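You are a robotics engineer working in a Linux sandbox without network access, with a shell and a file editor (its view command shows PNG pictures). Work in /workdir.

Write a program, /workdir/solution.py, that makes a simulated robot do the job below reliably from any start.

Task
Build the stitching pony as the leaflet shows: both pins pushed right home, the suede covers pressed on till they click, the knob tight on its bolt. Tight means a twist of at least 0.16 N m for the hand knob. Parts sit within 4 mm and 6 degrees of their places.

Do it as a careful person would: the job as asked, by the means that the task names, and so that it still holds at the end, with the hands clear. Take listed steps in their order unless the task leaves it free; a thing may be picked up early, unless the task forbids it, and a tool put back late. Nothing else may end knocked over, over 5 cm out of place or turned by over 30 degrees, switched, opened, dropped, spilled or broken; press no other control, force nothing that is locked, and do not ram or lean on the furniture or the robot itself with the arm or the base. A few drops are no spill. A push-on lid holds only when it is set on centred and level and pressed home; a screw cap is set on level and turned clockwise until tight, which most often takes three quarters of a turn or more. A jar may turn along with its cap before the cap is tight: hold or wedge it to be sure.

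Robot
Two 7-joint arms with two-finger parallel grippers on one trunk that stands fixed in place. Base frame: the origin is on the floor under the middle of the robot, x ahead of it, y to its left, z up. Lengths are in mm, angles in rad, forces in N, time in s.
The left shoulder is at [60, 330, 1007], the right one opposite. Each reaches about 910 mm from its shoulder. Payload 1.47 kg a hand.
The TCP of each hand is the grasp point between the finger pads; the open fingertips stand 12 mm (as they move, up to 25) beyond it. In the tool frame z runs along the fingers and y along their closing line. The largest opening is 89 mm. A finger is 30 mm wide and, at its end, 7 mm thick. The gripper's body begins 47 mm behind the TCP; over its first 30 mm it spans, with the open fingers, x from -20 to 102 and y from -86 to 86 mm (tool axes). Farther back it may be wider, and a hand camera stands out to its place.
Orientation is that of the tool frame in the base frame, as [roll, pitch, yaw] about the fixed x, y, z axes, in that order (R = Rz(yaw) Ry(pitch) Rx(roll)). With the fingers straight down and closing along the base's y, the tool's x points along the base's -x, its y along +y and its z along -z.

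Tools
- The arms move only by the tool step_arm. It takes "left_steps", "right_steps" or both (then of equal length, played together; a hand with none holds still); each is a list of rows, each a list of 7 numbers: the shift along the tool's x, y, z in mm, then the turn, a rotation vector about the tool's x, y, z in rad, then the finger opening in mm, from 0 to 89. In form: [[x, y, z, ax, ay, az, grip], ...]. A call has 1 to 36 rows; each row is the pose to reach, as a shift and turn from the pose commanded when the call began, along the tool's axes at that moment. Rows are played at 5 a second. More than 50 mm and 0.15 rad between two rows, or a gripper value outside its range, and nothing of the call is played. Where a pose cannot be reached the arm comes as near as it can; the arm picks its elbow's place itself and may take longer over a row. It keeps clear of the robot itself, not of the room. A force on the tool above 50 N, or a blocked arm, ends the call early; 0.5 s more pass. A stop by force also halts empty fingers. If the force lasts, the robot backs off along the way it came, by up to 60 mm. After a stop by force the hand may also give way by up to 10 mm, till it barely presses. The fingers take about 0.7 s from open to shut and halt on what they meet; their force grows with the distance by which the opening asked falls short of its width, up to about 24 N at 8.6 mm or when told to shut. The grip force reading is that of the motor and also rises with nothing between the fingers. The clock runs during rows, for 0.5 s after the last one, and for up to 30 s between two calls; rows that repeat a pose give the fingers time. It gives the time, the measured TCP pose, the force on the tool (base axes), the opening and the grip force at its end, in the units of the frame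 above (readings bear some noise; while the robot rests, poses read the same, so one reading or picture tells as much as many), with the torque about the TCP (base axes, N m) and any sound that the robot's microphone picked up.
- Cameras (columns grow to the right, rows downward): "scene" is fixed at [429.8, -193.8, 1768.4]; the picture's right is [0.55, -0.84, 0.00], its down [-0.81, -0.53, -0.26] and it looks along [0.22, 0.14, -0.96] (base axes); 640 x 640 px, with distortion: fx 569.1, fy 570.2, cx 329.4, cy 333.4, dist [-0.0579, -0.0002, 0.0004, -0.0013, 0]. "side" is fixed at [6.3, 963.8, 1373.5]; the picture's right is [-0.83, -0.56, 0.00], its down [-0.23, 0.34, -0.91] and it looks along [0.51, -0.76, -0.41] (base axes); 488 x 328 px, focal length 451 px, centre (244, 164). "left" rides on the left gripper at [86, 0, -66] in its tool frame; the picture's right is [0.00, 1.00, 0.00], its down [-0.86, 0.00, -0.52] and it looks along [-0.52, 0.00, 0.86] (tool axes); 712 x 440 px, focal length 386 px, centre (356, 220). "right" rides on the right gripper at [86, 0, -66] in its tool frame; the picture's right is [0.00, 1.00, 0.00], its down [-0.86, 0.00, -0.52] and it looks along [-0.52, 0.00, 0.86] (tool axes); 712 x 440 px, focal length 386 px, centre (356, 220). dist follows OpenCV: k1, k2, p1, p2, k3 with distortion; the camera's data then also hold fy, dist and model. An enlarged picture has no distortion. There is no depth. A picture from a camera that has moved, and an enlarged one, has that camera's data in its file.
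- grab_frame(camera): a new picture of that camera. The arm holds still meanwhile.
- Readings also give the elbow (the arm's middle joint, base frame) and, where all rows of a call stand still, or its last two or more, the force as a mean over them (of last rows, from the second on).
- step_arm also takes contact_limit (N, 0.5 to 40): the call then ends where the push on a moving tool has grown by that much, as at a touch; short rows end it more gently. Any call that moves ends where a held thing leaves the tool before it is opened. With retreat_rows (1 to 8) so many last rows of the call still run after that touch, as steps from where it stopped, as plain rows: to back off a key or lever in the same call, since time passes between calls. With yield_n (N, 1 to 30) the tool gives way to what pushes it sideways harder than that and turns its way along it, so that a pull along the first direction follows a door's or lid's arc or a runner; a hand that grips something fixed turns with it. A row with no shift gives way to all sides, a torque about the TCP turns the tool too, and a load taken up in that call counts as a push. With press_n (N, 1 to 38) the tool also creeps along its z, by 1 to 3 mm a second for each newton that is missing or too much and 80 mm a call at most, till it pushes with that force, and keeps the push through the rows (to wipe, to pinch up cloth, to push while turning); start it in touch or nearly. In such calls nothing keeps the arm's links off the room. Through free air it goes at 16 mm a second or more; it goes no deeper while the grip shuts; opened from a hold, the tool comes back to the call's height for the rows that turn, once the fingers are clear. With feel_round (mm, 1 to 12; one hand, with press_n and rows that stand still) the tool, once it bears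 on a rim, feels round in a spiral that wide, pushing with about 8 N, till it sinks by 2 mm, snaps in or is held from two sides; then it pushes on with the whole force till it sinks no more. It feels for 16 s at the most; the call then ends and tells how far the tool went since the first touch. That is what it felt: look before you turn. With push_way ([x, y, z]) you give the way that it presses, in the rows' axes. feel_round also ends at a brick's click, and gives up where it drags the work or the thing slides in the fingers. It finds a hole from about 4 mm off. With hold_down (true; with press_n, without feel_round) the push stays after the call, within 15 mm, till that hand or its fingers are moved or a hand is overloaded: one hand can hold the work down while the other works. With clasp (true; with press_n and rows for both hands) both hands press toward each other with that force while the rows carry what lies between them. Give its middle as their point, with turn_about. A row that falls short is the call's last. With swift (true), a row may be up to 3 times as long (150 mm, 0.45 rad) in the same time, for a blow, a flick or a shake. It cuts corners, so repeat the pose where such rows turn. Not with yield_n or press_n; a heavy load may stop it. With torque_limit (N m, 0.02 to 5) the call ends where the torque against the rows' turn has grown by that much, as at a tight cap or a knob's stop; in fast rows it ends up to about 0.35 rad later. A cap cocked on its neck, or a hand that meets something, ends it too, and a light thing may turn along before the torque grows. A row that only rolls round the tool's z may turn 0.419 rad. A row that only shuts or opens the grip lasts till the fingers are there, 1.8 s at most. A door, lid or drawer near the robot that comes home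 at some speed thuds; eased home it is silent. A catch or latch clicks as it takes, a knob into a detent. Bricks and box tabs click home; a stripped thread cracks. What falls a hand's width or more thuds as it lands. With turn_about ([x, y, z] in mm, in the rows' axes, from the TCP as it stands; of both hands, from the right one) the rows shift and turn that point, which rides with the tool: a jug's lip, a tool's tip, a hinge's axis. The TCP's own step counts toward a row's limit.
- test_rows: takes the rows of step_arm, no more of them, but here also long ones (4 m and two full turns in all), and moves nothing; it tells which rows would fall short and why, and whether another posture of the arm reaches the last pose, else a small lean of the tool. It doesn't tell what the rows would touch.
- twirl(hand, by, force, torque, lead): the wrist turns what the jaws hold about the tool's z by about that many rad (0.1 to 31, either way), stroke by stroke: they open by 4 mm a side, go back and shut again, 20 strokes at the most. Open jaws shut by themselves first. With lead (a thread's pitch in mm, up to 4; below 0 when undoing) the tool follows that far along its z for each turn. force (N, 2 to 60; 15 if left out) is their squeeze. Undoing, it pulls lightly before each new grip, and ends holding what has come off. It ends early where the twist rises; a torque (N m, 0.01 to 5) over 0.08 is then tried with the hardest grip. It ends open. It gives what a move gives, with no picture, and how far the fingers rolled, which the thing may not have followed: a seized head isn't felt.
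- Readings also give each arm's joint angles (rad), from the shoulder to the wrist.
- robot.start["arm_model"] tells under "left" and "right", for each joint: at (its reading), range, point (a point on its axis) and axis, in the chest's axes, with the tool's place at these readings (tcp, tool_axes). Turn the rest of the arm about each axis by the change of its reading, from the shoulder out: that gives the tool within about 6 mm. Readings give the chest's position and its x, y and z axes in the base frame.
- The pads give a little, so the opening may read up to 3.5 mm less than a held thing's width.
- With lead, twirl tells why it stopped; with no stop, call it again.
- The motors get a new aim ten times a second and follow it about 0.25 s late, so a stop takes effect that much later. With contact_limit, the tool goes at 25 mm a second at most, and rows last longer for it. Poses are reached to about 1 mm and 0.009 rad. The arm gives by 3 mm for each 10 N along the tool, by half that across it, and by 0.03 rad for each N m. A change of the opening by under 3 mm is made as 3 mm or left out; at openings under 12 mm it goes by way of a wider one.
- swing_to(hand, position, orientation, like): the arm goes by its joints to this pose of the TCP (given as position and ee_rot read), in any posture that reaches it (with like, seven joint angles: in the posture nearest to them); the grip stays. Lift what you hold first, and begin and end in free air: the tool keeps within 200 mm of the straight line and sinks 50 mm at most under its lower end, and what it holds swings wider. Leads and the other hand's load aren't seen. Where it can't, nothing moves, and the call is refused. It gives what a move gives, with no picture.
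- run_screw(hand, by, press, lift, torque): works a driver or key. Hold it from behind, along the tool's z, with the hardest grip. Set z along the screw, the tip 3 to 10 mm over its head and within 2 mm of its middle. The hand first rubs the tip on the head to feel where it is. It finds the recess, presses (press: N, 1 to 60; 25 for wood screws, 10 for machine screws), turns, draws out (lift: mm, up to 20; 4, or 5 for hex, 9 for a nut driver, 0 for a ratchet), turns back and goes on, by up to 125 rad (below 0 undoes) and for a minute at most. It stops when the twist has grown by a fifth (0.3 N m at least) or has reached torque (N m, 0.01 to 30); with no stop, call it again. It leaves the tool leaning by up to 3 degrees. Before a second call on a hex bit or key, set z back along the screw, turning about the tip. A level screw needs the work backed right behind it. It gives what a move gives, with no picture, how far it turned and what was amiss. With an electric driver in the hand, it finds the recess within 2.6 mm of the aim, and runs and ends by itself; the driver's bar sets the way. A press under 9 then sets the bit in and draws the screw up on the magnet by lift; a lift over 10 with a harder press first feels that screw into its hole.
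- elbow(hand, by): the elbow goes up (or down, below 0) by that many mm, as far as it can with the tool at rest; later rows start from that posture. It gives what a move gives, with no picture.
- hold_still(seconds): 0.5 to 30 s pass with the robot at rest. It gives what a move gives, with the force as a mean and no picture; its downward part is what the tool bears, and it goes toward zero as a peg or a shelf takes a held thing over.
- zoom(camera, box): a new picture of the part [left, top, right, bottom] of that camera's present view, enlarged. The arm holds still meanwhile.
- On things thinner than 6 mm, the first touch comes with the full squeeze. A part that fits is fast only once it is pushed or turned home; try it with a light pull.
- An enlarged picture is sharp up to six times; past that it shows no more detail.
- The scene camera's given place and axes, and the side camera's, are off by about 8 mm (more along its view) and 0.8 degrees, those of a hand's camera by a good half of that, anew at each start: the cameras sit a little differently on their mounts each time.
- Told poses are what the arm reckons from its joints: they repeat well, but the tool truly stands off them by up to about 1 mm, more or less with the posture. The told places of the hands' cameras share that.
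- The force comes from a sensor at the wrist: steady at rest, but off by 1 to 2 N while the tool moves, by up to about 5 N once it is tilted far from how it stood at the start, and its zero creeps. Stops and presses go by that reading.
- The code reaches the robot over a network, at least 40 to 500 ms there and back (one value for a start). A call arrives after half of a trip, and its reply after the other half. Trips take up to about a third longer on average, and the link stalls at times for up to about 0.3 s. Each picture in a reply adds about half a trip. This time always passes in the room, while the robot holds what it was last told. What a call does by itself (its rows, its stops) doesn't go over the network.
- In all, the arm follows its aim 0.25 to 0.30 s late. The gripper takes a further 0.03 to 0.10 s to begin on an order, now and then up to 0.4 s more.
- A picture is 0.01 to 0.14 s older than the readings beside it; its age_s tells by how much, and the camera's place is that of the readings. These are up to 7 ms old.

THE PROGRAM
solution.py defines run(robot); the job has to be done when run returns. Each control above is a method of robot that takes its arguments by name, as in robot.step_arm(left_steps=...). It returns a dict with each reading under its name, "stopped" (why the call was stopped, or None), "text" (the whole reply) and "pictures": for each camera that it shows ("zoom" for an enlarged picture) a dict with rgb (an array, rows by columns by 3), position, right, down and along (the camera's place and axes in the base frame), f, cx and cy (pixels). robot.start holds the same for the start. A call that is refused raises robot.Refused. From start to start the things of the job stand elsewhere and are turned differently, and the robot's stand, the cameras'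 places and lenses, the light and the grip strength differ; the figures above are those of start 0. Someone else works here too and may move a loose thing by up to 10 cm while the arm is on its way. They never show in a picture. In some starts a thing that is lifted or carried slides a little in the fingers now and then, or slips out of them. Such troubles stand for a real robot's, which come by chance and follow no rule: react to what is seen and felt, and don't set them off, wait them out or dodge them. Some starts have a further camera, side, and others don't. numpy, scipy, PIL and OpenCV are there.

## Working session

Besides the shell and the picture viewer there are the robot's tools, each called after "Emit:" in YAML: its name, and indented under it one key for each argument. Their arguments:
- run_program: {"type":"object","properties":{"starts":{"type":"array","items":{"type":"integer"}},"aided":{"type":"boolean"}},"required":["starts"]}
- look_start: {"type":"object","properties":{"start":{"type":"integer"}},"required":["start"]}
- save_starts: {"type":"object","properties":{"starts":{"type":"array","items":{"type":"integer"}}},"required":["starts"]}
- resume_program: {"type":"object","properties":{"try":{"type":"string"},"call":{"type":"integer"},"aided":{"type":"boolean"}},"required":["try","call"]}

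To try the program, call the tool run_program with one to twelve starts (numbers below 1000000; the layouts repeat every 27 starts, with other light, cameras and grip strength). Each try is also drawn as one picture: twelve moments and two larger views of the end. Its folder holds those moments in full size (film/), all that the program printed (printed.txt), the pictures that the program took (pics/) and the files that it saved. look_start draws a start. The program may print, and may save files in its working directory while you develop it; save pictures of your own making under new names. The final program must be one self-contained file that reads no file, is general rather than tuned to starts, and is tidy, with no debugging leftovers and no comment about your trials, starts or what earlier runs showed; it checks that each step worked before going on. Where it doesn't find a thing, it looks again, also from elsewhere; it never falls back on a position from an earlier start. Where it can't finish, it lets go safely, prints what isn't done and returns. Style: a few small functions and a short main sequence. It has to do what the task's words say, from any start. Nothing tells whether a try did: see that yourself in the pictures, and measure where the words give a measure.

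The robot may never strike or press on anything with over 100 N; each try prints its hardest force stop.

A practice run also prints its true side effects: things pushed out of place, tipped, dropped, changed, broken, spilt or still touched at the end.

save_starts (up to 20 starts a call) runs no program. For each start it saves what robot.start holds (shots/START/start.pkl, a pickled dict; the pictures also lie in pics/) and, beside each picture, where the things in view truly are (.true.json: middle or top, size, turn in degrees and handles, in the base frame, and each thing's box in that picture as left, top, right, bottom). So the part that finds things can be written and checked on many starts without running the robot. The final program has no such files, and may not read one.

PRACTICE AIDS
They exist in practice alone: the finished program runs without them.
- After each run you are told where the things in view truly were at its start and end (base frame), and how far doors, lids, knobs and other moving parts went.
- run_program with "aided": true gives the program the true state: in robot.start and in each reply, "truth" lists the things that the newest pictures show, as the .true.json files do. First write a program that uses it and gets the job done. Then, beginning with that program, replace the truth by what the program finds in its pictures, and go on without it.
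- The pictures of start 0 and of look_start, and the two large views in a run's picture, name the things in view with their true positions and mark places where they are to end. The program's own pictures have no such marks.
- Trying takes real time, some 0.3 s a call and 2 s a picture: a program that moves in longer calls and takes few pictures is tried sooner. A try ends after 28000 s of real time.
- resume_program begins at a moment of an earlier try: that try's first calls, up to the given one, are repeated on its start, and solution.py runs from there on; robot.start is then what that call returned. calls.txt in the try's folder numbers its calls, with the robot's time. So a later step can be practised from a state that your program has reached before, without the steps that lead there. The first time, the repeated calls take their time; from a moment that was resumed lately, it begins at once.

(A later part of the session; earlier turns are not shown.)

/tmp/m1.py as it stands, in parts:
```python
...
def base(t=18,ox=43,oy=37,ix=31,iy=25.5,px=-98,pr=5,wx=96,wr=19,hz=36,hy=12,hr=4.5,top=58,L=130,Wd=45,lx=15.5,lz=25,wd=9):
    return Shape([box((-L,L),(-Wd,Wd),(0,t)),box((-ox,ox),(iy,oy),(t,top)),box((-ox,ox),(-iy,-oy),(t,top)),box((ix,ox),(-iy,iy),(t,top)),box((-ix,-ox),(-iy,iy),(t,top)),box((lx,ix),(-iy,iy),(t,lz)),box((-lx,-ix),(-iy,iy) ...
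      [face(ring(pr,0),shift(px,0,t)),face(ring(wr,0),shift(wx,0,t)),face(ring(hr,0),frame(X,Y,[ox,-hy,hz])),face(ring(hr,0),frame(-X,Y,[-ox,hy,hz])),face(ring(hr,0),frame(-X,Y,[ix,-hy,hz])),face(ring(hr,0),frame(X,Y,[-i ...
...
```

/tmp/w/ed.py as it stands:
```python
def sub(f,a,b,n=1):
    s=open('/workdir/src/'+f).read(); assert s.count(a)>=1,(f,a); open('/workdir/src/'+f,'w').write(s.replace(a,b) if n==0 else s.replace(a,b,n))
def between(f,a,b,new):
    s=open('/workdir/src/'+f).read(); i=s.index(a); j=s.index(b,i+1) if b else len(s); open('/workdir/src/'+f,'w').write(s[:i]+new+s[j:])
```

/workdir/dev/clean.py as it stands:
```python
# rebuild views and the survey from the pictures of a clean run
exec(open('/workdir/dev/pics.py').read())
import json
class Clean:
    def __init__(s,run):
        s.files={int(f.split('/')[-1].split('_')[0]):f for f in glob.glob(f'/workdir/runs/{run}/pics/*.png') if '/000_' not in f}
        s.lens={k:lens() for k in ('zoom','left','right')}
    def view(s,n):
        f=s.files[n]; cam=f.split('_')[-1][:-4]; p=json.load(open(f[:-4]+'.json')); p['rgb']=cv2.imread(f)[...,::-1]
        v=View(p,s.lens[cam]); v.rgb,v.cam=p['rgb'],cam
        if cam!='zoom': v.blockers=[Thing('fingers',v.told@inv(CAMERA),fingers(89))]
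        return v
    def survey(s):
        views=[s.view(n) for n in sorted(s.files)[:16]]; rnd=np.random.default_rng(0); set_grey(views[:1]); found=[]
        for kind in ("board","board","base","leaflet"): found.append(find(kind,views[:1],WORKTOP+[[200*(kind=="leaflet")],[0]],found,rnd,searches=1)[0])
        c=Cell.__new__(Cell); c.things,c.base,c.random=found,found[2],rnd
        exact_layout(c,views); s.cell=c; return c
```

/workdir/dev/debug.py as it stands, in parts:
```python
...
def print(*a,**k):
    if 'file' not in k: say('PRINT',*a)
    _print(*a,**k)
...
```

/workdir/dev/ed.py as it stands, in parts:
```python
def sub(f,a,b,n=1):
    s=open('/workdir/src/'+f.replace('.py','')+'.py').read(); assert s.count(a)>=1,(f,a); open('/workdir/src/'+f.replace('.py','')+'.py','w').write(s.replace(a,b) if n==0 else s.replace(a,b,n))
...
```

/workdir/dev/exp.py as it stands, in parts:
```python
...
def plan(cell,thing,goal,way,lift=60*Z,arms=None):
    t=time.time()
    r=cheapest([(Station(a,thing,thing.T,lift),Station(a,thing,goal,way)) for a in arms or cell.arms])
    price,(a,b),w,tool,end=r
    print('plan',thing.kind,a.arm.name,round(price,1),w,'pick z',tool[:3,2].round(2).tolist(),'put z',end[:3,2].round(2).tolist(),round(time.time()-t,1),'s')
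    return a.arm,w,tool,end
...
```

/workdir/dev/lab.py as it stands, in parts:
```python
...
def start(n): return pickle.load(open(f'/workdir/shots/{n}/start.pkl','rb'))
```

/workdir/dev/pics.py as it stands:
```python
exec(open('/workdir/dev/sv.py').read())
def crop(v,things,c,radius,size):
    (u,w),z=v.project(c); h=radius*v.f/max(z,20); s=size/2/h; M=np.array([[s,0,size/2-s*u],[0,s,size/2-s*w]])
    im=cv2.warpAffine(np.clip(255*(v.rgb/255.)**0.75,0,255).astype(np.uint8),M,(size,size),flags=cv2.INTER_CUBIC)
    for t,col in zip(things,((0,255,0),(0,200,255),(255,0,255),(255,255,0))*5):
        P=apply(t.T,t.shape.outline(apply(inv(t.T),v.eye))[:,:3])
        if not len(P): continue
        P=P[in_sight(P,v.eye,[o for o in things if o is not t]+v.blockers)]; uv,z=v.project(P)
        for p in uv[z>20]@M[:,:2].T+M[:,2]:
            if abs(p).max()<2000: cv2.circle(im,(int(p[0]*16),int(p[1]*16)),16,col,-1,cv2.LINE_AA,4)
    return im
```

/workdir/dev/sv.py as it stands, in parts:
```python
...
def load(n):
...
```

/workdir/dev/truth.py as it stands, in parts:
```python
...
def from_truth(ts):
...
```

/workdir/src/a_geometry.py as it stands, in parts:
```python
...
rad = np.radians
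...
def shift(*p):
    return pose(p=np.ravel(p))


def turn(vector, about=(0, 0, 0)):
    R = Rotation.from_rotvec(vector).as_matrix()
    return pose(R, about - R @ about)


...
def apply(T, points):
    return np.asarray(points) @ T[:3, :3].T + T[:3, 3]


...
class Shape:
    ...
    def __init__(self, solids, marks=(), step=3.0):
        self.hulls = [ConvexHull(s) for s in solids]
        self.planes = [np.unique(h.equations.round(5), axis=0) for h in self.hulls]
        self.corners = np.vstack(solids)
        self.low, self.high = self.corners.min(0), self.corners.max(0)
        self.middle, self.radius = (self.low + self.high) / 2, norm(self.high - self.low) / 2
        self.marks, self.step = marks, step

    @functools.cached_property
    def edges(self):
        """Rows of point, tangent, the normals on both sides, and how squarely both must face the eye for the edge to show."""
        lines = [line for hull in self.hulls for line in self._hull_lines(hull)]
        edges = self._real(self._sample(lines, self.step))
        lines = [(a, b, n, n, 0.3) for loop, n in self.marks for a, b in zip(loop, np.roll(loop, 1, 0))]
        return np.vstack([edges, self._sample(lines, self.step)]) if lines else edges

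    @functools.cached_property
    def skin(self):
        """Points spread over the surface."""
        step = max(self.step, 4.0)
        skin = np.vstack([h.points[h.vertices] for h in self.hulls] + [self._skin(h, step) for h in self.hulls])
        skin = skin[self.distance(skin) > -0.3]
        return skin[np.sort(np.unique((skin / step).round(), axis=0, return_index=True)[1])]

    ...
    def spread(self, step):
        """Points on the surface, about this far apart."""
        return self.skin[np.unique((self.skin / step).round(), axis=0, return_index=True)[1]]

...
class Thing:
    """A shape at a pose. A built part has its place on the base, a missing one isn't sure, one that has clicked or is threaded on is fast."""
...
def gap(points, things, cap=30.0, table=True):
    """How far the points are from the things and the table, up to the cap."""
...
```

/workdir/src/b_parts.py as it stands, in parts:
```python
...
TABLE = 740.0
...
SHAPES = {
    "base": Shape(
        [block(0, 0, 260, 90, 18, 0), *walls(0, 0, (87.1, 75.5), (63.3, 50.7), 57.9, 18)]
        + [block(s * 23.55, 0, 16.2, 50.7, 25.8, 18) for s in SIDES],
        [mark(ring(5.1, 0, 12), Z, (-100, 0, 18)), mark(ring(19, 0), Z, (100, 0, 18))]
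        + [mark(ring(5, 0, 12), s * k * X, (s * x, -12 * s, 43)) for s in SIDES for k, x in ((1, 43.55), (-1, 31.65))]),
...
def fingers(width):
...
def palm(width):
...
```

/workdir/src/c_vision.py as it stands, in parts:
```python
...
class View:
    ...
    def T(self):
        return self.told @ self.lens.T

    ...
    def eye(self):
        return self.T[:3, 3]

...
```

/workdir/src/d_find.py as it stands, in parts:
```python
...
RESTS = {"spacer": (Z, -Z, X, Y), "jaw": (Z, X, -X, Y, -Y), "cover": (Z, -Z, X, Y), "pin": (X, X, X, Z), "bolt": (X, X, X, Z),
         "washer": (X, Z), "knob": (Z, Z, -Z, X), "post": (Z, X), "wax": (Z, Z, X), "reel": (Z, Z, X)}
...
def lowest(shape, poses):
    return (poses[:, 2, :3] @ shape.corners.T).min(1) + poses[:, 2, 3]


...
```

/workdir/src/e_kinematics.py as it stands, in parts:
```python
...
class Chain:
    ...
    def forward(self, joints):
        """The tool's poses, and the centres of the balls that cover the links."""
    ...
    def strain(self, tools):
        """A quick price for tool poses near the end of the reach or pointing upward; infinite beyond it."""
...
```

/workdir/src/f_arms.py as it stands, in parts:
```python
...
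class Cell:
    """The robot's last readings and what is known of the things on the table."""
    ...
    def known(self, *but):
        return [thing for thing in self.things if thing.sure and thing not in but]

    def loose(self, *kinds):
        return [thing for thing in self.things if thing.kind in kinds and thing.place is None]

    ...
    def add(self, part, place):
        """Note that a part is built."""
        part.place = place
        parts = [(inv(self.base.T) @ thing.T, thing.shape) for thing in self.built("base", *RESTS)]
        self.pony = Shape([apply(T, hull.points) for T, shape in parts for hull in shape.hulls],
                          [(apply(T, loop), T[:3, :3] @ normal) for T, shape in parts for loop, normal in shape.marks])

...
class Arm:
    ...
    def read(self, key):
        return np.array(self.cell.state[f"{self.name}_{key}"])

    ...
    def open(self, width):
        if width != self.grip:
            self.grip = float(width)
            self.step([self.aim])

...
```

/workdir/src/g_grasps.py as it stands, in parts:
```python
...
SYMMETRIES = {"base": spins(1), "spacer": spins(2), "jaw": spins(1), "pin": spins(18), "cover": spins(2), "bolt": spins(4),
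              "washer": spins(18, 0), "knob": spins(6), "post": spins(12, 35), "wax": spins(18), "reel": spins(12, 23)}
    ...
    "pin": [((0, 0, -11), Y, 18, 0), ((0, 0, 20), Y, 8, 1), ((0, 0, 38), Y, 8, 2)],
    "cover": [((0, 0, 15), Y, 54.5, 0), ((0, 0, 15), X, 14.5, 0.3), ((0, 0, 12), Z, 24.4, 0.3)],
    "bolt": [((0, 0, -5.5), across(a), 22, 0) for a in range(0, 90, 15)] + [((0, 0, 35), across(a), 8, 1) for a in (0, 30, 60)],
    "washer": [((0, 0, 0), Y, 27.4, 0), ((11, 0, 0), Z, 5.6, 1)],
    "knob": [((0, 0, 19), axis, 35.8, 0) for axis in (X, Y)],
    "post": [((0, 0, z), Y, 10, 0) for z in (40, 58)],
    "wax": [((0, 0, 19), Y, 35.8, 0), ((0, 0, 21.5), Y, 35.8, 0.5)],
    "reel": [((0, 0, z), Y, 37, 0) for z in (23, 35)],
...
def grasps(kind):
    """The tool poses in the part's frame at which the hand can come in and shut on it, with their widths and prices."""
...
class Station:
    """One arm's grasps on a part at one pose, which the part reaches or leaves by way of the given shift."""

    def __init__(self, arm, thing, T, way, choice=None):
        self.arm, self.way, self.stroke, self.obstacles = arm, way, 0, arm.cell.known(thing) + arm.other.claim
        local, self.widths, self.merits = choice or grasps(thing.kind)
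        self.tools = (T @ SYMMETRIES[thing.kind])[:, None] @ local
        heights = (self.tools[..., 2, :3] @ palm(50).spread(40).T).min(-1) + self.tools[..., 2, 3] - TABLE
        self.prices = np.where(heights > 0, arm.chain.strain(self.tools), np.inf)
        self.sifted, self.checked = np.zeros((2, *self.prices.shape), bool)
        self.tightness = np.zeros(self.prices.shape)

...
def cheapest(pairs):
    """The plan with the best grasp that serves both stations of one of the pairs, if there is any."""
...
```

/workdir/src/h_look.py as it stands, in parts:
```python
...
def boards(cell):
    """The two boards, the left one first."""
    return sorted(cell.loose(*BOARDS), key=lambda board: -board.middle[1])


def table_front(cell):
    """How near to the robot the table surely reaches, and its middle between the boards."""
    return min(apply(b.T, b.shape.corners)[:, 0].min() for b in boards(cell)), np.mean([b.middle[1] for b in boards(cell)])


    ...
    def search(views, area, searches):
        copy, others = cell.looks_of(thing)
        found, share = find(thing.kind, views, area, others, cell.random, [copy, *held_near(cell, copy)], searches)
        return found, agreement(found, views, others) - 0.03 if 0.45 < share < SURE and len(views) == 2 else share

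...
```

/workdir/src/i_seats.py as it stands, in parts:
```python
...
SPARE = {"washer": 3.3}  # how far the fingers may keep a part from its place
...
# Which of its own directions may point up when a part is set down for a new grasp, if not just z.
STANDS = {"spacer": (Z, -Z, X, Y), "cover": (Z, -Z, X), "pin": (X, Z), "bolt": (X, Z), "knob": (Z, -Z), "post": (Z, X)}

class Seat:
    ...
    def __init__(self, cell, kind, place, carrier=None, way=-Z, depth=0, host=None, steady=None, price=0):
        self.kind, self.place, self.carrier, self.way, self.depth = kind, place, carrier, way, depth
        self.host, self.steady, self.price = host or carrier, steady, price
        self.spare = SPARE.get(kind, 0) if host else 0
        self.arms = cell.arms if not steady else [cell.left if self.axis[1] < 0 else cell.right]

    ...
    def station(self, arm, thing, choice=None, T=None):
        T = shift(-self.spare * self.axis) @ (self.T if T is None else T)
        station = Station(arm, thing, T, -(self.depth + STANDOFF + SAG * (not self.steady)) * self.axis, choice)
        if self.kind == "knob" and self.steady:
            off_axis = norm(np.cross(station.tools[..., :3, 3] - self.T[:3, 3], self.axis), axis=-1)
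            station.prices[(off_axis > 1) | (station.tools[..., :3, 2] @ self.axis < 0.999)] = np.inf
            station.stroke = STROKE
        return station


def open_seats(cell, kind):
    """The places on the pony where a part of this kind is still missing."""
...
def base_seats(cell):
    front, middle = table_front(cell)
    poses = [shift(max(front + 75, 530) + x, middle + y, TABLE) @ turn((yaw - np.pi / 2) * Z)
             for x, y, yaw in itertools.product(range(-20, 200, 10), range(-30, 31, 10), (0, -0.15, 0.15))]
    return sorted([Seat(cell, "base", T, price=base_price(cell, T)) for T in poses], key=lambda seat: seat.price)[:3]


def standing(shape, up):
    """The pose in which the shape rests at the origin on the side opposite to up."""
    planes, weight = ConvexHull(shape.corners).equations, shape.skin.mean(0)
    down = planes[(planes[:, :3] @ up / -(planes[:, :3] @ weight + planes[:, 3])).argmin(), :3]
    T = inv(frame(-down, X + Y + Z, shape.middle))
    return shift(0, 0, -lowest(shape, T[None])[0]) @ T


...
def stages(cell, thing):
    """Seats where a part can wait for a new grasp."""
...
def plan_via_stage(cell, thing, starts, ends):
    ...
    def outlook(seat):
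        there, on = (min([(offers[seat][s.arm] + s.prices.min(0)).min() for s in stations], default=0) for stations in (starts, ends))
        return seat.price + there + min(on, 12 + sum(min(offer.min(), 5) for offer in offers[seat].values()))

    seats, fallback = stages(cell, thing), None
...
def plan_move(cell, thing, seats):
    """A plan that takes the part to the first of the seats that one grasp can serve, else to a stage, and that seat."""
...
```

```bash
cd /workdir && for r in 23 24; do grep -h "" runs/050_start$r/printed.txt | head -3; done; cat > dev/scene.py <<'EOF'
# a planning scene from a saved start: truth for the boards and small parts, a pony built up to a step
exec(open('/workdir/dev/pics.py').read())
def scene(n,upto,base=None,skip=()):
    st=start(n); cell=Cell(types.SimpleNamespace(start=st))
    ts=json.load(open(f'/workdir/shots/{n}/pics/000_scene.true.json')); ts=ts if isinstance(ts,list) else ts['things']
    things=from_truth(ts); bs=[t for t in things if 'board' in t.kind]
    cell.base=[t for t in things if t.kind=='base'][0]; cell.things=[cell.base,*bs]
    cell.front,middle=table_front(cell)
    cell.things+=[Thing("wall",shift(0,middle-660,0)),Thing("trunk",np.eye(4)),Thing('leaflet',shift(1000,middle,TABLE))]
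    cell.things+=[t for t in things if t.kind in RESTS and t.kind not in skip]
    cell.base.T=base_seats(cell)[0].T if base is None else base; cell.base.place=np.eye(4)
    for kind in ("spacer","jaw","jaw","pin","pin","cover","cover","bolt","washer","knob","wax","post","reel")[:upto]:
        seat=open_seats(cell,kind)[0]; t=(cell.loose(kind) or [None])[0]
        if t is None: t=Thing(kind,np.eye(4)); cell.things.append(t)
        t.T=cell.base.T@seat.place; cell.add(t,seat.place)
    for a in cell.arms: cell.state[a.name+'_joint angles']=a.chain.rest; a.T=a.aim=a.chain.forward(a.chain.rest)[0]
    return cell
EOF
cat > /tmp/p1.py <<'EOF'
exec(open('/workdir/dev/scene.py').read())
cell=scene(23,6,shift(541,20,740)@turn(-np.pi/2*Z))
(cov,)=cell.loose('cover'); cov.T=shift(770,204,764.4)@turn(rad(-86)*Z)@turn(np.pi*X)
old=cheapest
for seed in range(4):
    cell.random=np.random.default_rng(seed); cov.T=shift(770,204,764.4)@turn(rad(-86)*Z)@turn(np.pi*X)
    for step in range(5):
        t0=time.time(); seats=open_seats(cell,'cover'); f=plan_move(cell,cov,seats)
        print(seed,step,f and (f[0].arm.name,round(f[0].price,1),f[1].T[:3,3],f[1].T[2,:3],f[1] in seats),round(time.time()-t0,1),flush=True)
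        if f and f[1] in seats: break
        if f: cov.T=f[1].T
EOF
export OMP_NUM_THREADS=1 OPENBLAS_NUM_THREADS=1; time python3 /tmp/p1.py
```

```text
Starting this step afresh: no hand can get at the cover
Starting this step afresh: no hand can get at the cover
Starting this step afresh: no hand can get at the cover
Starting this step afresh: no hand can get at the knob
The pony is built.
0 0 ('left', np.float64(6.2), array([638.56, 284.  , 773.4 ]), array([ 0.,  0., -1.]), False) 2.0
0 1 None 0.9
0 2 None 0.9
0 3 None 0.8
0 4 None 0.8
1 0 ('left', np.float64(6.2), array([638.56, 284.  , 773.4 ]), array([ 0.,  0., -1.]), False) 1.0
1 1 None 0.8
1 2 None 0.8
1 3 None 0.8
1 4 None 0.9
2 0 ('left', np.float64(6.2), array([638.56, 284.  , 773.4 ]), array([ 0.,  0., -1.]), False) 1.3
2 1 None 1.0
2 2 None 1.0
2 3 None 1.0
2 4 None 0.9
3 0 ('left', np.float64(6.2), array([638.56, 284.  , 773.4 ]), array([ 0.,  0., -1.]), False) 1.1
3 1 None 0.9
3 2 None 0.9
3 3 None 0.9
3 4 None 0.9
real	0m20.093s
user	0m20.023s
sys	0m0.067s
```

```bash
cd /workdir && cat > /tmp/p2.py <<'EOF'
exec(open('/workdir/dev/scene.py').read())
cell=scene(23,6,shift(541,20,740)@turn(-np.pi/2*Z))
(cov,)=cell.loose('cover')
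for T in (shift(770,204,764.4)@turn(rad(-86)*Z)@turn(np.pi*X), shift(638.56,284,773.4)@turn(rad(-60)*Z)@turn(np.pi*X)):
    cov.T=T; seats=open_seats(cell,'cover'); t0=time.time()
    starts=[Station(arm,cov,cov.T,60*Z) for arm in cell.arms]; ends=[seats[0].station(a,cov) for a in cell.arms]
    tab=collections.defaultdict(list)
    for seat in stages(cell,cov):
        st={a:seat.station(a,cov) for a in cell.arms}
        quick=min([(st[s.arm].prices.min(0)+grasps('cover')[2]+s.prices.min(0)).min() for s in starts])
        p=cheapest([(s,st[s.arm]) for s in starts]); q=cheapest([(st[e.arm],e) for e in ends])
        tab[tuple(seat.T[2,:3].round()),tuple(apply(seat.T,cov.shape.middle)[:2].round(-1))].append(('T' if p else '.')+('E' if q else '.'))
    for k in sorted(tab): print([int(x) for x in k[0]],[int(x) for x in k[1]],' '.join(tab[k]))
    print(time.time()-t0)
EOF
export OMP_NUM_THREADS=1 OPENBLAS_NUM_THREADS=1; time python3 /tmp/p2.py
```

```text
[0, 0, -1] [550, 500] T. T. T. T. T. T. T. T. T. T. T. T.
[0, 0, -1] [550, 650] T. T. T. T. T. T. T. T. T. T. T. T.
[0, 0, -1] [640, 280] T. T. T. T. T. T. T. T. T. T. T. T.
[0, 0, -1] [650, -10] T. T. .. .. .. .. T. T. .. .. .. ..
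[0, 0, -1] [650, 130] T. T. T. T. T. T. T. T. T. T. T. T.
[0, 0, -1] [650, 500] T. T. T. T. T. T. T. T. T. T. T. T.
[0, 0, -1] [660, 130] T. T. T. T. T. T. T. T. T. T. T. T.
[0, 0, 1] [550, 500] .E .E .E .E .E .E .E .E .E .E .E .E
[0, 0, 1] [550, 650] .E .E .E .E .E .E .E .E .E .E .E .E
[0, 0, 1] [640, 280] .E .E .E .E .E .E .E .E .E .E .E .E
[0, 0, 1] [650, -10] .E .E .E .E .E .E .E .E .E .E .E .E
[0, 0, 1] [650, 130] .E .E .E .E .E .E .E .E .E .E .E .E
[0, 0, 1] [650, 500] .E .E .E .E .E .E .E .E .E .E .E .E
[0, 0, 1] [660, 130] .E .E .E .E .E .E .E .E .E .E .E .E
[1, 0, 0] [550, 500] .. .. .. .. .. .. .. .. .. .. .. ..
[1, 0, 0] [550, 650] .. .. .. .. .. .. .. .. .. .. .. ..
[1, 0, 0] [640, 280] .. .. .. .. .. .. .. .. .. .. .. ..
[1, 0, 0] [650, -10] .. .. .. .. .. .. .. .. .. .. .. ..
[1, 0, 0] [650, 130] .. .. .. .. .. .. .. .. .. .. .. ..
[1, 0, 0] [650, 500] .. .. .. .. .. .. .. .. .. .. .. ..
[1, 0, 0] [660, 130] .. .. .. .. .. .. .. .. .. .. .. ..
79.09205651283264
[0, 0, -1] [550, 500] T. T. T. T. T. T. T. T. T. T. T. T.
[0, 0, -1] [550, 650] T. T. T. T. T. T. T. T. T. T. T. T.
[0, 0, -1] [640, 280] T. T. T. T. T. T. T. T. T. T. T. T.
[0, 0, -1] [650, -10] T. T. T. T. T. T. T. T. T. T. T. T.
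[0, 0, -1] [650, 130] T. T. T. T. T. T. T. T. T. T. T. T.
[0, 0, -1] [650, 500] T. T. T. T. T. T. T. T. T. T. T. T.
[0, 0, -1] [660, 130] T. T. T. T. T. T. T. T. T. T. T. T.
[0, 0, 1] [550, 500] .E .E .E .E .E .E .E .E .E .E .E .E
[0, 0, 1] [550, 650] .E .E .E .E .E .E .E .E .E .E .E .E
[0, 0, 1] [640, 280] .E .E .E .E .E .E .E .E .E .E .E .E
[0, 0, 1] [650, -10] .E .E .E .E .E .E .E .E .E .E .E .E
[0, 0, 1] [650, 130] .E .E .E .E .E .E .E .E .E .E .E .E
[0, 0, 1] [650, 500] .E .E .E .E .E .E .E .E .E .E .E .E
[0, 0, 1] [660, 130] .E .E .E .E .E .E .E .E .E .E .E .E
[1, 0, 0] [550, 500] .. .. .. .. .. .. .. .. .. .. .. ..
[1, 0, 0] [550, 650] .. .. .. .. .. .. .. .. .. .. .. ..
[1, 0, 0] [640, 280] .. .. .. .. .. .. .. .. .. .. .. ..
[1, 0, 0] [650, -10] .. .. .. .. .. .. .. .. .. .. .. ..
[1, 0, 0] [650, 130] .. .. .. .. .. .. .. .. .. .. .. ..
[1, 0, 0] [650, 500] .. .. .. .. .. .. .. .. .. .. .. ..
[1, 0, 0] [660, 130] .. .. .. .. .. .. .. .. .. .. .. ..
76.86647820472717
real	2m36.520s
user	2m36.293s
sys	0m0.136s
```

```bash
cd /workdir && grep -h -A1 "grip cover" runs/04[3-4]*/log.txt | grep "grip cover" | sed 's/^[^]]*] *//' | cut -c12-120 | head -24; grep -h "PUT cover STAGE" runs/04[0-4]*/log.txt | sed 's/^[^]]*] *//' | cut -c10-100; python3 - <<'EOF'
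import json,glob
for n in range(27):
    ts={}
    for f in glob.glob(f'/workdir/shots/{n}/pics/*.true.json'):
        d=json.load(open(f))
        for t in (d if isinstance(d,list) else d['things']): ts[t['name'],tuple(t['centre'])]=t
    print(n,len(ts),[(round(t['centre'][2]),t['tilt']) for t in ts.values() if 'cover' in t['name']],[(t['name'][:4],t['tilt']) for t in ts.values() if t['name'].split()[-1] in('knob','cake','reel','post','block') and t['tilt']>5],end=' | ')
EOF
```

```text
left price 5.3 w 24.4 z [-0.03, -0.01, -1.0] -> [-0.0, 0.0, -1.0] local [20.9  0.  12. ]
left price 6.7 w 54.5 z [-0.2, -0.82, -0.54] -> [0.0, -0.5, -0.87] local [19.3  0.  24.5]
left price 7.1 w 54.5 z [-0.02, -0.31, -0.95] -> [-0.0, -0.97, 0.25] local [19.1 -0.  17.1]
right price 8.2 w 54.5 z [-0.02, 0.27, -0.96] -> [-0.02, 0.97, -0.26] local [19.1  0.  12.9]
left price 5.3 w 54.5 z [-0.02, 0.0, -1.0] -> [0.01, -1.0, -0.0] local [17.9 -0.  15. ]
left price 10.7 w 54.5 z [-0.11, -0.15, -0.98] -> [0.01, -0.97, -0.26] local [16.4 -0.  31.8]
left price 5.0 w 24.4 z [0.25, -0.23, -0.94] -> [0.35, -0.35, -0.87] local [24.1  0.1 12. ]
left price 6.3 w 54.5 z [0.03, 0.0, -1.0] -> [0.0, -1.0, -0.01] local [17.9  0.  15. ]
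left price 7.1 w 54.5 z [0.01, 0.05, -1.0] -> [-0.0, -1.0, -0.0] local [17.9 -0.  22. ]
left price 4.1 w 54.5 z [-0.01, -0.01, -1.0] -> [-0.0, 0.0, -1.0] local [ 7.   0.  27.7]
left price 7.6 w 54.5 z [0.61, 0.02, -0.79] -> [0.18, 0.68, -0.71] local [21.1 -0.  10.8]
left price 5.3 w 54.5 z [-0.05, -0.15, -0.99] -> [-0.01, -0.97, -0.26] local [17.3 -0.  19.6]
left price 4.1 w 54.5 z [-0.0, 0.0, -1.0] -> [-0.0, 0.0, -1.0] local [12.   0.  27.7]
left price 6.1 w 54.5 z [0.52, 0.03, -0.85] -> [0.01, -0.87, -0.5] local [21.5  0.  13.5]
right price 4.2 w 54.5 z [0.01, 0.07, -1.0] -> [-0.0, 0.0, -1.0] local [ 7.   0.  27.7]
right price 4.2 w 54.5 z [0.01, -0.04, -1.0] -> [0.0, 0.0, -1.0] local [-12.   -0.   27.7]
left price 4.6 w 54.5 z [0.4, -0.09, -0.91] -> [0.5, -0.5, -0.71] local [21.1 -0.  10.8]
right price 6.0 w 54.5 z [-0.02, 0.02, -1.0] -> [0.01, 1.0, -0.0] local [17.9  0.  15. ]
left price 4.0 w 54.5 z [-0.01, 0.0, -1.0] -> [-0.0, 0.0, -1.0] local [-7.  -0.  27.7]
left price 5.9 w 54.5 z [-0.01, -0.0, -1.0] -> [-0.01, -1.0, -0.0] local [17.9 -0.  22. ]
left price 6.1 w 54.5 z [0.29, -0.42, -0.86] -> [-0.01, -0.86, -0.5] local [21.5  0.  13.5]
left price 5.9 w 54.5 z [0.2, -0.19, -0.96] -> [-0.01, -0.87, -0.5] local [21.5  0.  13.5]
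left price 7.0 w 54.5 z [0.28, 0.32, -0.91] -> [-0.01, -0.97, -0.26] local [20.4  0.   8. ]
right price 6.2 w 54.5 z [0.01, 0.01, -1.0] -> [-0.02, 1.0, -0.0] local [17.9 -0.  22. ]
 STAGE [ 600.7 -239.3  756.2] up[1. 0. 0.]
 STAGE [668.4  22.6 747.2] up[1. 0. 0.]
 STAGE [663.    2.2 747.2] up[1. 0. 0.]
 STAGE [621.8 199.  756.2] up[1. 0. 0.]
 STAGE [651.6 147.4 747.2] up[1. 0. 0.]
 STAGE [457.2 119.9 747.2] up[1. 0. 0.]
 STAGE [656.1 -30.4 747.2] up[1. 0. 0.]
 STAGE [760.4  99.1 747.2] up[1. 0. 0.]
 STAGE [664.3 -33.6 747.2] up[1. 0. 0.]
 STAGE [514.5 170.4 749. ] up[0. 0. 1.]
 STAGE [660.5  58.4 740. ] up[0. 0. 1.]
 STAGE [660.5  58.4 740. ] up[0. 0. 1.]
 STAGE [660.5  58.4 740. ] up[0. 0. 1.]
 STAGE [ 591.7 -100.4  747.2] up[1. 0. 0.]
 STAGE [662.3  13.2 747.2] up[1. 0. 0.]
 STAGE [662.3   2.  747.2] up[1. 0. 0.]
 STAGE [662.3  25.6 747.2] up[1. 0. 0.]
 STAGE [567.8 176.  756.2] up[1. 0. 0.]
 STAGE [625.4 271.  756.2] up[1. 0. 0.]
 STAGE [663.5  31.6 747.2] up[1. 0. 0.]
 STAGE [729.8 132.2 747.2] up[1. 0. 0.]
 STAGE [612.9 196.9 756.2] up[1. 0. 0.]
 STAGE [ 660.5 -204.7  740. ] up[0. 0. 1.]
 STAGE [546.5  98.  756.2] up[1. 0. 0.]
 STAGE [625.7 272.  756.2] up[1. 0. 0.]
 STAGE [603.9 -33.  747.2] up[1. 0. 0.]
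 STAGE [624.1 103.3 747.2] up[1. 0. 0.]
 STAGE [660.3 -34.5 747.2] up[1. 0. 0.]
 STAGE [673.1 -71.  747.2] up[1. 0. 0.]
0 16 [(755, 96), (754, 83)] [] | 1 16 [(761, 0), (756, 90)] [] | 2 16 [(747, 90), (761, 0)] [] | 3 15 [(747, 90), (761, 0)] [] | 4 16 [(753, 95), (756, 90)] [] | 5 16 [(752, 113), (761, 0)] [('spac', 90)] | 6 15 [(747, 90), (756, 90)] [] | 7 16 [(753, 86), (762, 7)] [] | 8 16 [(752, 112), (761, 0)] [] | 9 16 [(747, 90), (756, 90)] [] | 10 15 [(754, 80), (756, 90)] [] | 11 16 [(753, 76), (755, 94)] [] | 12 16 [(747, 90), (756, 90)] [] | 13 16 [(754, 97), (756, 90)] [] | 14 16 [(747, 90), (755, 95)] [('spac', 11)] | 15 16 [(754, 84), (756, 90)] [] | 16 15 [(747, 90), (761, 0)] [] | 17 15 [(747, 90), (761, 0)] [] | 18 16 [(747, 90), (756, 90)] [] | 19 16 [(756, 90), (754, 99)] [('spac', 90)] | 20 16 [(747, 90), (756, 90)] [] | 21 16 [(756, 90), (756, 90)] [('spac', 14)] | 22 16 [(761, 0), (756, 90)] [] | 23 15 [(752, 180), (756, 90)] [('spac', 15)] | 24 16 [(747, 90), (756, 90)] [('spac', 11)] | 25 16 [(755, 71), (756, 90)] [] | 26 16 [(761, 0), (756, 90)] [] | 
```

```bash
cd /workdir && python3 - <<'EOF'
s=open('dev/scene.py').read()
s=s.replace("""ts=json.load(open(f'/workdir/shots/{n}/pics/000_scene.true.json')); ts=ts if isinstance(ts,list) else ts['things']""",
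"""ts={}
    for f in glob.glob(f'/workdir/shots/{n}/pics/*.true.json'):
        d=json.load(open(f)); ts.update({(t['name'],tuple(t['centre'])):t for t in (d if isinstance(d,list) else d['things'])})
    ts=sorted(ts.values(),key=lambda t:(t['name'],t['centre']))
    if n==23: ts.append(dict(name='pony parts board',centre=[630,-280,754],yaw=-94,tilt=0))""")
open('dev/scene.py','w').write(s)
EOF
cat > /tmp/p3.py <<'EOF'
exec(open('/workdir/dev/scene.py').read())
STEP=dict(spacer=0,jaw=2,pin=4,cover=6,bolt=7,washer=8,knob=9,wax=10,post=11,reel=12)
UPS=dict(spacer=(Z,-Z,X,Y),jaw=(X,-X,Y),pin=(X,Z),cover=(Z,-Z,X,Y),bolt=(X,Z),washer=(Z,),knob=(Z,-Z,X),wax=(Z,-Z,X),post=(X,),reel=(Z,X))
N=int(sys.argv[1])
for kind in sys.argv[2:]:
  kind,_,only=kind.partition(':')
  for k,up in enumerate(UPS[kind]):
    if only and str(k) not in only: continue
    out=[]; t0=time.time()
    for seed in range(N):
        rnd=np.random.default_rng(seed); cell=scene((1,4,9,14,20,22,24,26)[seed%8],STEP[kind]); t=cell.loose(kind)[0]; f,m=table_front(cell)
        while 1:
            p=np.array([rnd.uniform(f+30,f+300),rnd.uniform(m-330,m+330),TABLE]); p[2]+=9*(gap(p+4*Z,boards(cell),table=False)<0)
            t.T=shift(p)@turn(rnd.uniform(0,6.3)*Z)@standing(t.shape,up)
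            if gap(apply(t.T,t.shape.skin)+(0,0,1),cell.known(t),table=False).min()>0.3 and gap(apply(t.T,t.shape.skin)+(0,0,12),cell.known(t),table=False).min()>10: break
        s=''
        for step in range(6):
            seats=open_seats(cell,kind); f=plan_move(cell,t,seats)
            s+='.' if not f else '!' if f[1] in seats else 'xyz'[abs(f[1].T[2,:3]).argmax()].upper() if f[1].T[2,:3].sum()>0 else 'xyz'[abs(f[1].T[2,:3]).argmax()]
            if f and f[1] in seats: break
            if f: t.T=f[1].T
        out.append(s+('' if s[-1]=='!' else f'@{p.astype(int)}'))
    print(kind,up.astype(int),' '.join(out),round(time.time()-t0),flush=True)
EOF
export OMP_NUM_THREADS=1 OPENBLAS_NUM_THREADS=1; (python3 /tmp/p3.py 10 cover washer knob wax > /tmp/c1.txt 2>&1 &  python3 /tmp/p3.py 10 reel post spacer jaw pin bolt > /tmp/c2.txt 2>&1; wait); cat /tmp/c1.txt /tmp/c2.txt
```

```text
Still running in the background as job /tmp/bash_jobs.1000/e0a5065f96fe (pid 16047).
```

```bash
cat /tmp/c1.txt /tmp/c2.txt
```

```text
cover [0 0 1] ! ! ! ! ! ! ! ! ! ! 15
cover [ 0  0 -1] ......@[539 206 749] ......@[643 -81 740] ......@[621 -60 740] ......@[645 -36 740] ......@[762 -79 740] ......@[769 160 740] ......@[728 -96 740] ......@[469 116 749] ......@[653 -83 740] ......@[468 201 749] 62
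cover [1 0 0] ! ! ! ! ! X! ! ! ! ! 17
cover [0 1 0] X! X! X! Z! X! X! X! X! X! X! 40
washer [0 0 1] ! ! ! ! ! Z! ! ! ! ! 29
knob [0 0 1] Z! ! ! ! Z! Z! ! ! ! ! 51
knob [ 0  0 -1] zzzzzz@[539 206 749] zzzzzz@[643 -81 740] zzzzzz@[621 -60 740] zzzzzz@[ 552 -267  749] zzzzzz@[762 -79 740] zzzzzz@[769 160 740] zzzzzz@[728 -96 740] zzzzzz@[469 116 749] zzzzzz@[653 -83 740] zzzzzz@[468 201 749] 647
knob [1 0 0] Z! Z! Z! Z! zzzzzz@[762 -79 740] Z! Z! Z! Z! Z! 125
wax [0 0 1] ! ! ! ! ! ! ! ! ! ! 29
wax [ 0  0 -1] ......@[539 206 749] ......@[643 -81 740] ......@[621 -60 740] ......@[ 552 -267  749] ......@[762 -79 740] ......@[769 160 740] ......@[728 -96 740] ......@[469 116 749] ......@[653 -83 740] ......@[468 201 749] 162
reel [0 0 1] ! ! ! ! ! ! ! ! ! ! 34
reel [1 0 0] ! ! ! ! ! ! ! ! ! ! 22
post [1 0 0] ! ! ! ! ! ! ! ! ! ! 15
spacer [0 0 1] ! ! ! ! ! ! ! ! ! ! 11
spacer [ 0  0 -1] Y! X! X! X! X! X! Y! X! X! X! 34
spacer [1 0 0] X! X! ! ! X! ! ! X! X! ! 19
spacer [0 1 0] ! ! ! ! X! X! ! ! ! ! 15
jaw [1 0 0] Z! Z! Z! Z! Z! Z! ......@[812 -38 740] Z! Z! Z! 50
jaw [-1  0  0] ! ! ! ! ......@[762 -79 740] Z! ! ! Z! ! 15
jaw [0 1 0] ! ! ! ! ......@[762 -79 740] ! ! ! ......@[ 801 -251  740] ! 12
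pin [1 0 0] ! ! ! X! ! X! ! ! ! ! 22
pin [0 0 1] X! X! X! X! X! X! X! X! X! X! 77
bolt [1 0 0] ! ! X! X! ! ! X! ! X! ! 35
bolt [0 0 1] X! X! X! X! X! X! X! X! X! X! 56
```

```bash
cd /workdir && kill -- -$(cat /tmp/bash_jobs.1000/e0a5065f96fe/pid) 2>/dev/null; tail -1 /tmp/c1.txt; cat dev/ed.py
cp /tmp/p3.py dev/p3.py; python3 - <<'EOF'
exec(open('dev/ed.py').read())
sub('b_parts','''@functools.cache
def fingertips(width):''','''@functools.cache
def hand_corners(width):
    points = np.r_[fingers(width).corners, palm(width).corners]
    return points[ConvexHull(points).vertices]


@functools.cache
def fingertips(width):''')
sub('g_grasps','''    def __init__(self, arm, thing, T, way, choice=None):''','''    def __init__(self, arm, thing, T, way, choice=None, floor=TABLE):''')
sub('g_grasps','''        heights = (self.tools[..., 2, :3] @ palm(50).spread(40).T).min(-1) + self.tools[..., 2, 3] - TABLE
        self.prices = np.where(heights > 0, arm.chain.strain(self.tools), np.inf)
''','''        heights = self.tools[..., 2, 3] - floor
        for width in np.unique(self.widths):
            heights[:, self.widths == width] += (self.tools[:, self.widths == width, 2, :3] @ hand_corners(round(width)).T).min(-1)
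        self.prices = np.where(heights > 0, arm.chain.strain(self.tools), np.inf)
''')
sub('i_seats','''        self.spare = SPARE.get(kind, 0) if host else 0
''','''        self.spare, self.floor = SPARE.get(kind, 0) if host else 0, TABLE if carrier else lowest(SHAPES[kind], place[None])[0]
''')
sub('i_seats','''(not self.steady)) * self.axis, choice)''','''(not self.steady)) * self.axis, choice, self.floor)''')
sub('i_seats','''        return seat.price + there + min(on, 12 + sum(min(offer.min(), 5) for offer in offers[seat].values()))
''','''        same_side_up = (seat.T[2, :3] @ SYMMETRIES[thing.kind][:, :3, :3] @ thing.T[2, :3]).max() > 0.9
        return seat.price + there + min(on, 12 + 12 * same_side_up + sum(min(offer.min(), 5) for offer in offers[seat].values()))
''')
sub('i_seats','''"knob": (Z, -Z), "post": (Z, X)}''','''"knob": (Z, X), "post": (Z, X), "wax": (Z, X)}''')
sub('g_grasps','''((0, 0, 12), Z, 24.4, 0.3)],''','''((0, 0, 12), Z, 24.4, 0.3), ((0, 0, 8), Y, 54.5, 1.5)],''')
sub('g_grasps','''for axis in (X, Y)],''','''for axis in (X, Y)] + [((0, 0, 13), axis, 35.8, 1.5) for axis in (X, Y)],''')
sub('g_grasps','''((0, 0, 21.5), Y, 35.8, 0.5)],''','''((0, 0, 21.5), Y, 35.8, 0.5), ((0, 0, 10), Y, 35.8, 1.5)],''')
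EOF
export OMP_NUM_THREADS=1 OPENBLAS_NUM_THREADS=1; (timeout 500 python3 /tmp/p3.py 6 cover:1 wax:12 > /tmp/c1.txt 2>&1 &  timeout 500 python3 /tmp/p3.py 6 knob:12 > /tmp/c2.txt 2>&1; wait); cat /tmp/c1.txt /tmp/c2.txt
```

```text
wax [1 0 0] ! ! ! ! ......@[762 -79 740] ! ! ! Z! ! 34
def sub(f,a,b,n=1):
    s=open('/workdir/src/'+f.replace('.py','')+'.py').read(); assert s.count(a)>=1,(f,a); open('/workdir/src/'+f.replace('.py','')+'.py','w').write(s.replace(a,b) if n==0 else s.replace(a,b,n))
def between(f,a,b,new):
    s=open('/workdir/src/'+f.replace('.py','')+'.py').read(); i=s.index(a); j=s.index(b,i+1) if b else len(s); open('/workdir/src/'+f.replace('.py','')+'.py','w').write(s[:i]+new+s[j:])
cover [ 0  0 -1] ! X! X! X! X! X! 19
wax [ 0  0 -1] X! X! X! X! X! X! 62
wax [1 0 0] ! ! ! ! X! ! 17
knob [ 0  0 -1] XZ! XXZ! XZ! XZ! XZ! XZ! 117
knob [1 0 0] Z! Z! Z! Z! XZ! Z! 80
```

```bash
cd /workdir && for k in wax knob cover; do echo $k; grep -h "find $k" runs/04[0-4]*/log.txt | sed 's/.*up \[//; s/\]//' | awk -F'[, ]+' '{u=($3>0.8)?"up":($3<-0.8)?"down":"side"; s=($4>0.6)?"sure":"unsure"; v=($5<=3)?"close":"survey"; c[v" "u" "s]++} END{for(k in c) print "  ",k,c[k]}' | sort; done; grep "find wax.*, -[01]\.[0-9]*\] .* 2 views" runs/04[0-4]*/log.txt | grep -v ", -0\.0" | head
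cat > /tmp/pin.py <<'EOF'
import pickle,glob,numpy as np,re
for run in sorted(glob.glob('/workdir/runs/04[34]*')):
    recs=[]
    with open(run+'/rec.pkl','rb') as f:
        while 1:
            try: r=pickle.load(f)
            except EOFError: break
            if r.get('truth'): recs.append((r['n'],r['truth']))
    log=open(run+'/log.txt').read().split('\n'); marks=[(int(l[1:].split()[0]),re.sub(r'^\[.*?\] *','',l)) for l in log if re.search(r'\] +(INSTALL|PRESS pin|rest pin)',l)]
    hist={1:[],-1:[]}
    for n,tr in recs:
        b=[t for t in tr if t['name']=='pony base']
        if not b: continue
        b=b[0]; a=np.radians(b['yaw']); ax=np.array([np.cos(a),np.sin(a),0]); ay=np.array([-ax[1],ax[0],0])
        for t in tr:
            d=np.array(t['centre'])-b['centre']
            if 'pin' in t['name'] and abs(d[2]-13)<2.5 and abs(abs(d@ay)-12)<3 and abs(d@ax)<45: hist[int(np.sign(d@ay))].append((n,abs(d@ax)-16.6))
    out=[]
    for s in (1,-1):
        seq=[]
        for (n,m),(n2,_) in zip(marks,marks[1:]+[(10**9,'')]):
            v=[x for k,x in hist[s] if n<=k<n2]
            if v and m.startswith('INSTALL'): seq.append(f"{m.split()[1][:2]}{np.median(v[-5:]):.0f}")
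        out.append(' '.join(seq))
    print(run[-8:],[m.replace('rest pin short ','').replace(' fast False','').replace('PRESS pin','P') for n,m in marks if 'INSTALL' not in m],'|',' || '.join(out))
EOF
python3 /tmp/pin.py
```

```text
wax
   close down sure 1
   close side unsure 1
   close up sure 49
   close up unsure 1
   survey up sure 53
knob
   close side sure 3
   close up sure 63
   survey side sure 3
   survey up sure 51
cover
   close side sure 105
   close side unsure 10
   close up sure 29
   close up unsure 5
   survey down sure 2
   survey side sure 88
   survey side unsure 6
   survey up sure 22
   survey up unsure 2
runs/044_start712/log.txt:[748 1428s c258]   find wax [ 689.5 -306.2  771.7] up [0.36, -0.71, -0.61] 0.54 2 views true[-13.5  -2.2   9.7]
start328 ['-0.2', '-0.2'] | pi0 pi0 co0 co0 co0 bo1 wa1 kn2 wa2 po1 re1 || pi0 co-1 co0 co-1 bo0 wa0 kn1 wa1 po1 re1
start357 ['-0.3', '-0.4'] | pi0 pi0 co-1 co-1 bo0 wa1 kn1 kn1 kn1 wa0 po0 re0 || pi0 co0 co0 bo0 wa0 kn0 kn0 kn0 wa0 po0 re0
start393 ['-0.3', '-0.5'] | pi-1 co0 co0 co0 bo0 wa0 kn1 wa1 po1 re1 || pi0 pi0 co0 co0 co0 bo1 wa1 kn-0 wa1 po1 re1
start421 ['-0.0', '-0.2'] | pi-1 co0 co0 bo0 wa0 kn2 wa1 po1 re1 || pi0 pi0 co0 co0 bo0 wa0 kn-0 wa1 po1 re1
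start449 ['0.1', '-0.1'] | pi1 pi-0 co-1 co-1 co0 bo1 wa0 kn1 wa1 po1 re1 || pi0 co0 co0 co0 bo1 wa0 kn0 wa0 po0 re0
start461 ['-0.1', '-0.3'] | pi0 co0 co0 co0 bo1 wa1 kn2 wa1 po1 re1 || pi0 pi-1 co0 co0 co0 bo0 wa0 kn-1 wa-1 po-1 re-1
start491 ['-0.3', '0.2'] | pi1 co1 co1 co1 bo-0 wa1 kn1 kn1 kn1 kn1 wa1 po1 re1 || pi0 pi0 co1 co-0 co-0 bo1 wa1 kn1 kn1 kn1 kn1 wa0 po0 re0
start522 ['-0.1', '-0.1'] | pi0 co0 co0 bo0 wa1 kn1 wa1 po0 re0 re0 || pi0 pi0 co-1 co0 bo0 wa-1 kn1 wa1 po0 re0 re0
start551 ['-0.4', '-0.1'] | pi-0 co-0 co-0 bo1 wa1 kn1 wa1 po1 re1 || pi-0 pi1 co1 co1 bo1 wa1 kn2 wa1 po1 re1
start580 ['-0.0', '0.0'] | pi0 pi0 co-1 co0 bo0 wa0 kn1 kn1 wa1 po1 po1 po1 re1 || pi0 co1 co1 bo0 wa1 kn0 kn0 wa0 po0 po0 po0 re0
start594 ['0.1', '-0.1'] | pi0 co-1 co-1 co0 bo0 wa1 kn2 wa1 po1 re1 || pi-1 pi0 co0 co0 co0 bo0 wa-1 kn1 wa1 po1 re1
start622 ['0.1', '0.3'] | pi0 pi0 co-1 co0 bo1 wa1 kn1 wa1 po1 re1 || pi-1 co0 co-1 bo1 wa1 kn0 wa0 po0 re0
start651 ['-0.5', '-0.6'] | pi1 pi0 co-1 co-1 co-1 bo-1 wa1 kn-0 wa-0 po-0 re-0 || pi-1 co0 co0 co0 bo0 wa-0 kn1 wa1 po1 re1
start683 ['0.1', '0.1'] | pi-0 pi-0 co-0 co-0 bo1 wa1 kn1 wa2 wa2 po2 re2 || pi-0 co1 co1 bo-0 wa1 kn1 wa1 wa1 po1 re1
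start712 ['-0.2', '0.1'] | pi1 pi1 co1 co1 co1 bo2 bo2 wa2 kn1 wa1 wa1 po1 re1 || pi-0 co1 co1 co1 bo1 bo1 wa1 kn1 wa1 wa1 po1 re1
start741 ['-0.0', '-0.1'] | pi0 pi0 co-1 co-1 co0 co0 bo0 wa0 kn1 wa1 po1 re1 || pi0 co0 co0 co0 co0 bo0 wa0 kn1 wa-0 po-0 re-0
start770 ['-0.2', '0.7', '-0.4'] | pi1 co-1 co0 bo0 wa0 kn0 wa1 po1 re1 re1 re1 || pi-1 pi0 pi0 co0 co-1 bo0 wa0 kn1 wa1 po1 re1 re1 re1
start801 ['0.1', '-0.1'] | pi0 pi0 co0 co0 bo0 wa0 kn1 wa1 po1 re1 || pi-1 co-1 co0 bo-1 wa0 kn1 wa-0 po1 re-0
start829 ['-0.4', '-0.0'] | pi0 co0 co-1 bo0 wa0 kn1 wa1 po1 re1 || pi0 pi0 co-1 co0 bo-1 wa0 kn2 wa1 po1 re1
start841 ['-0.1', '-0.0'] | pi-1 pi0 co0 co0 co0 bo0 wa0 kn1 wa0 po0 re1 || pi0 co-1 co-1 co0 bo0 wa0 kn0 wa0 po0 re0
```

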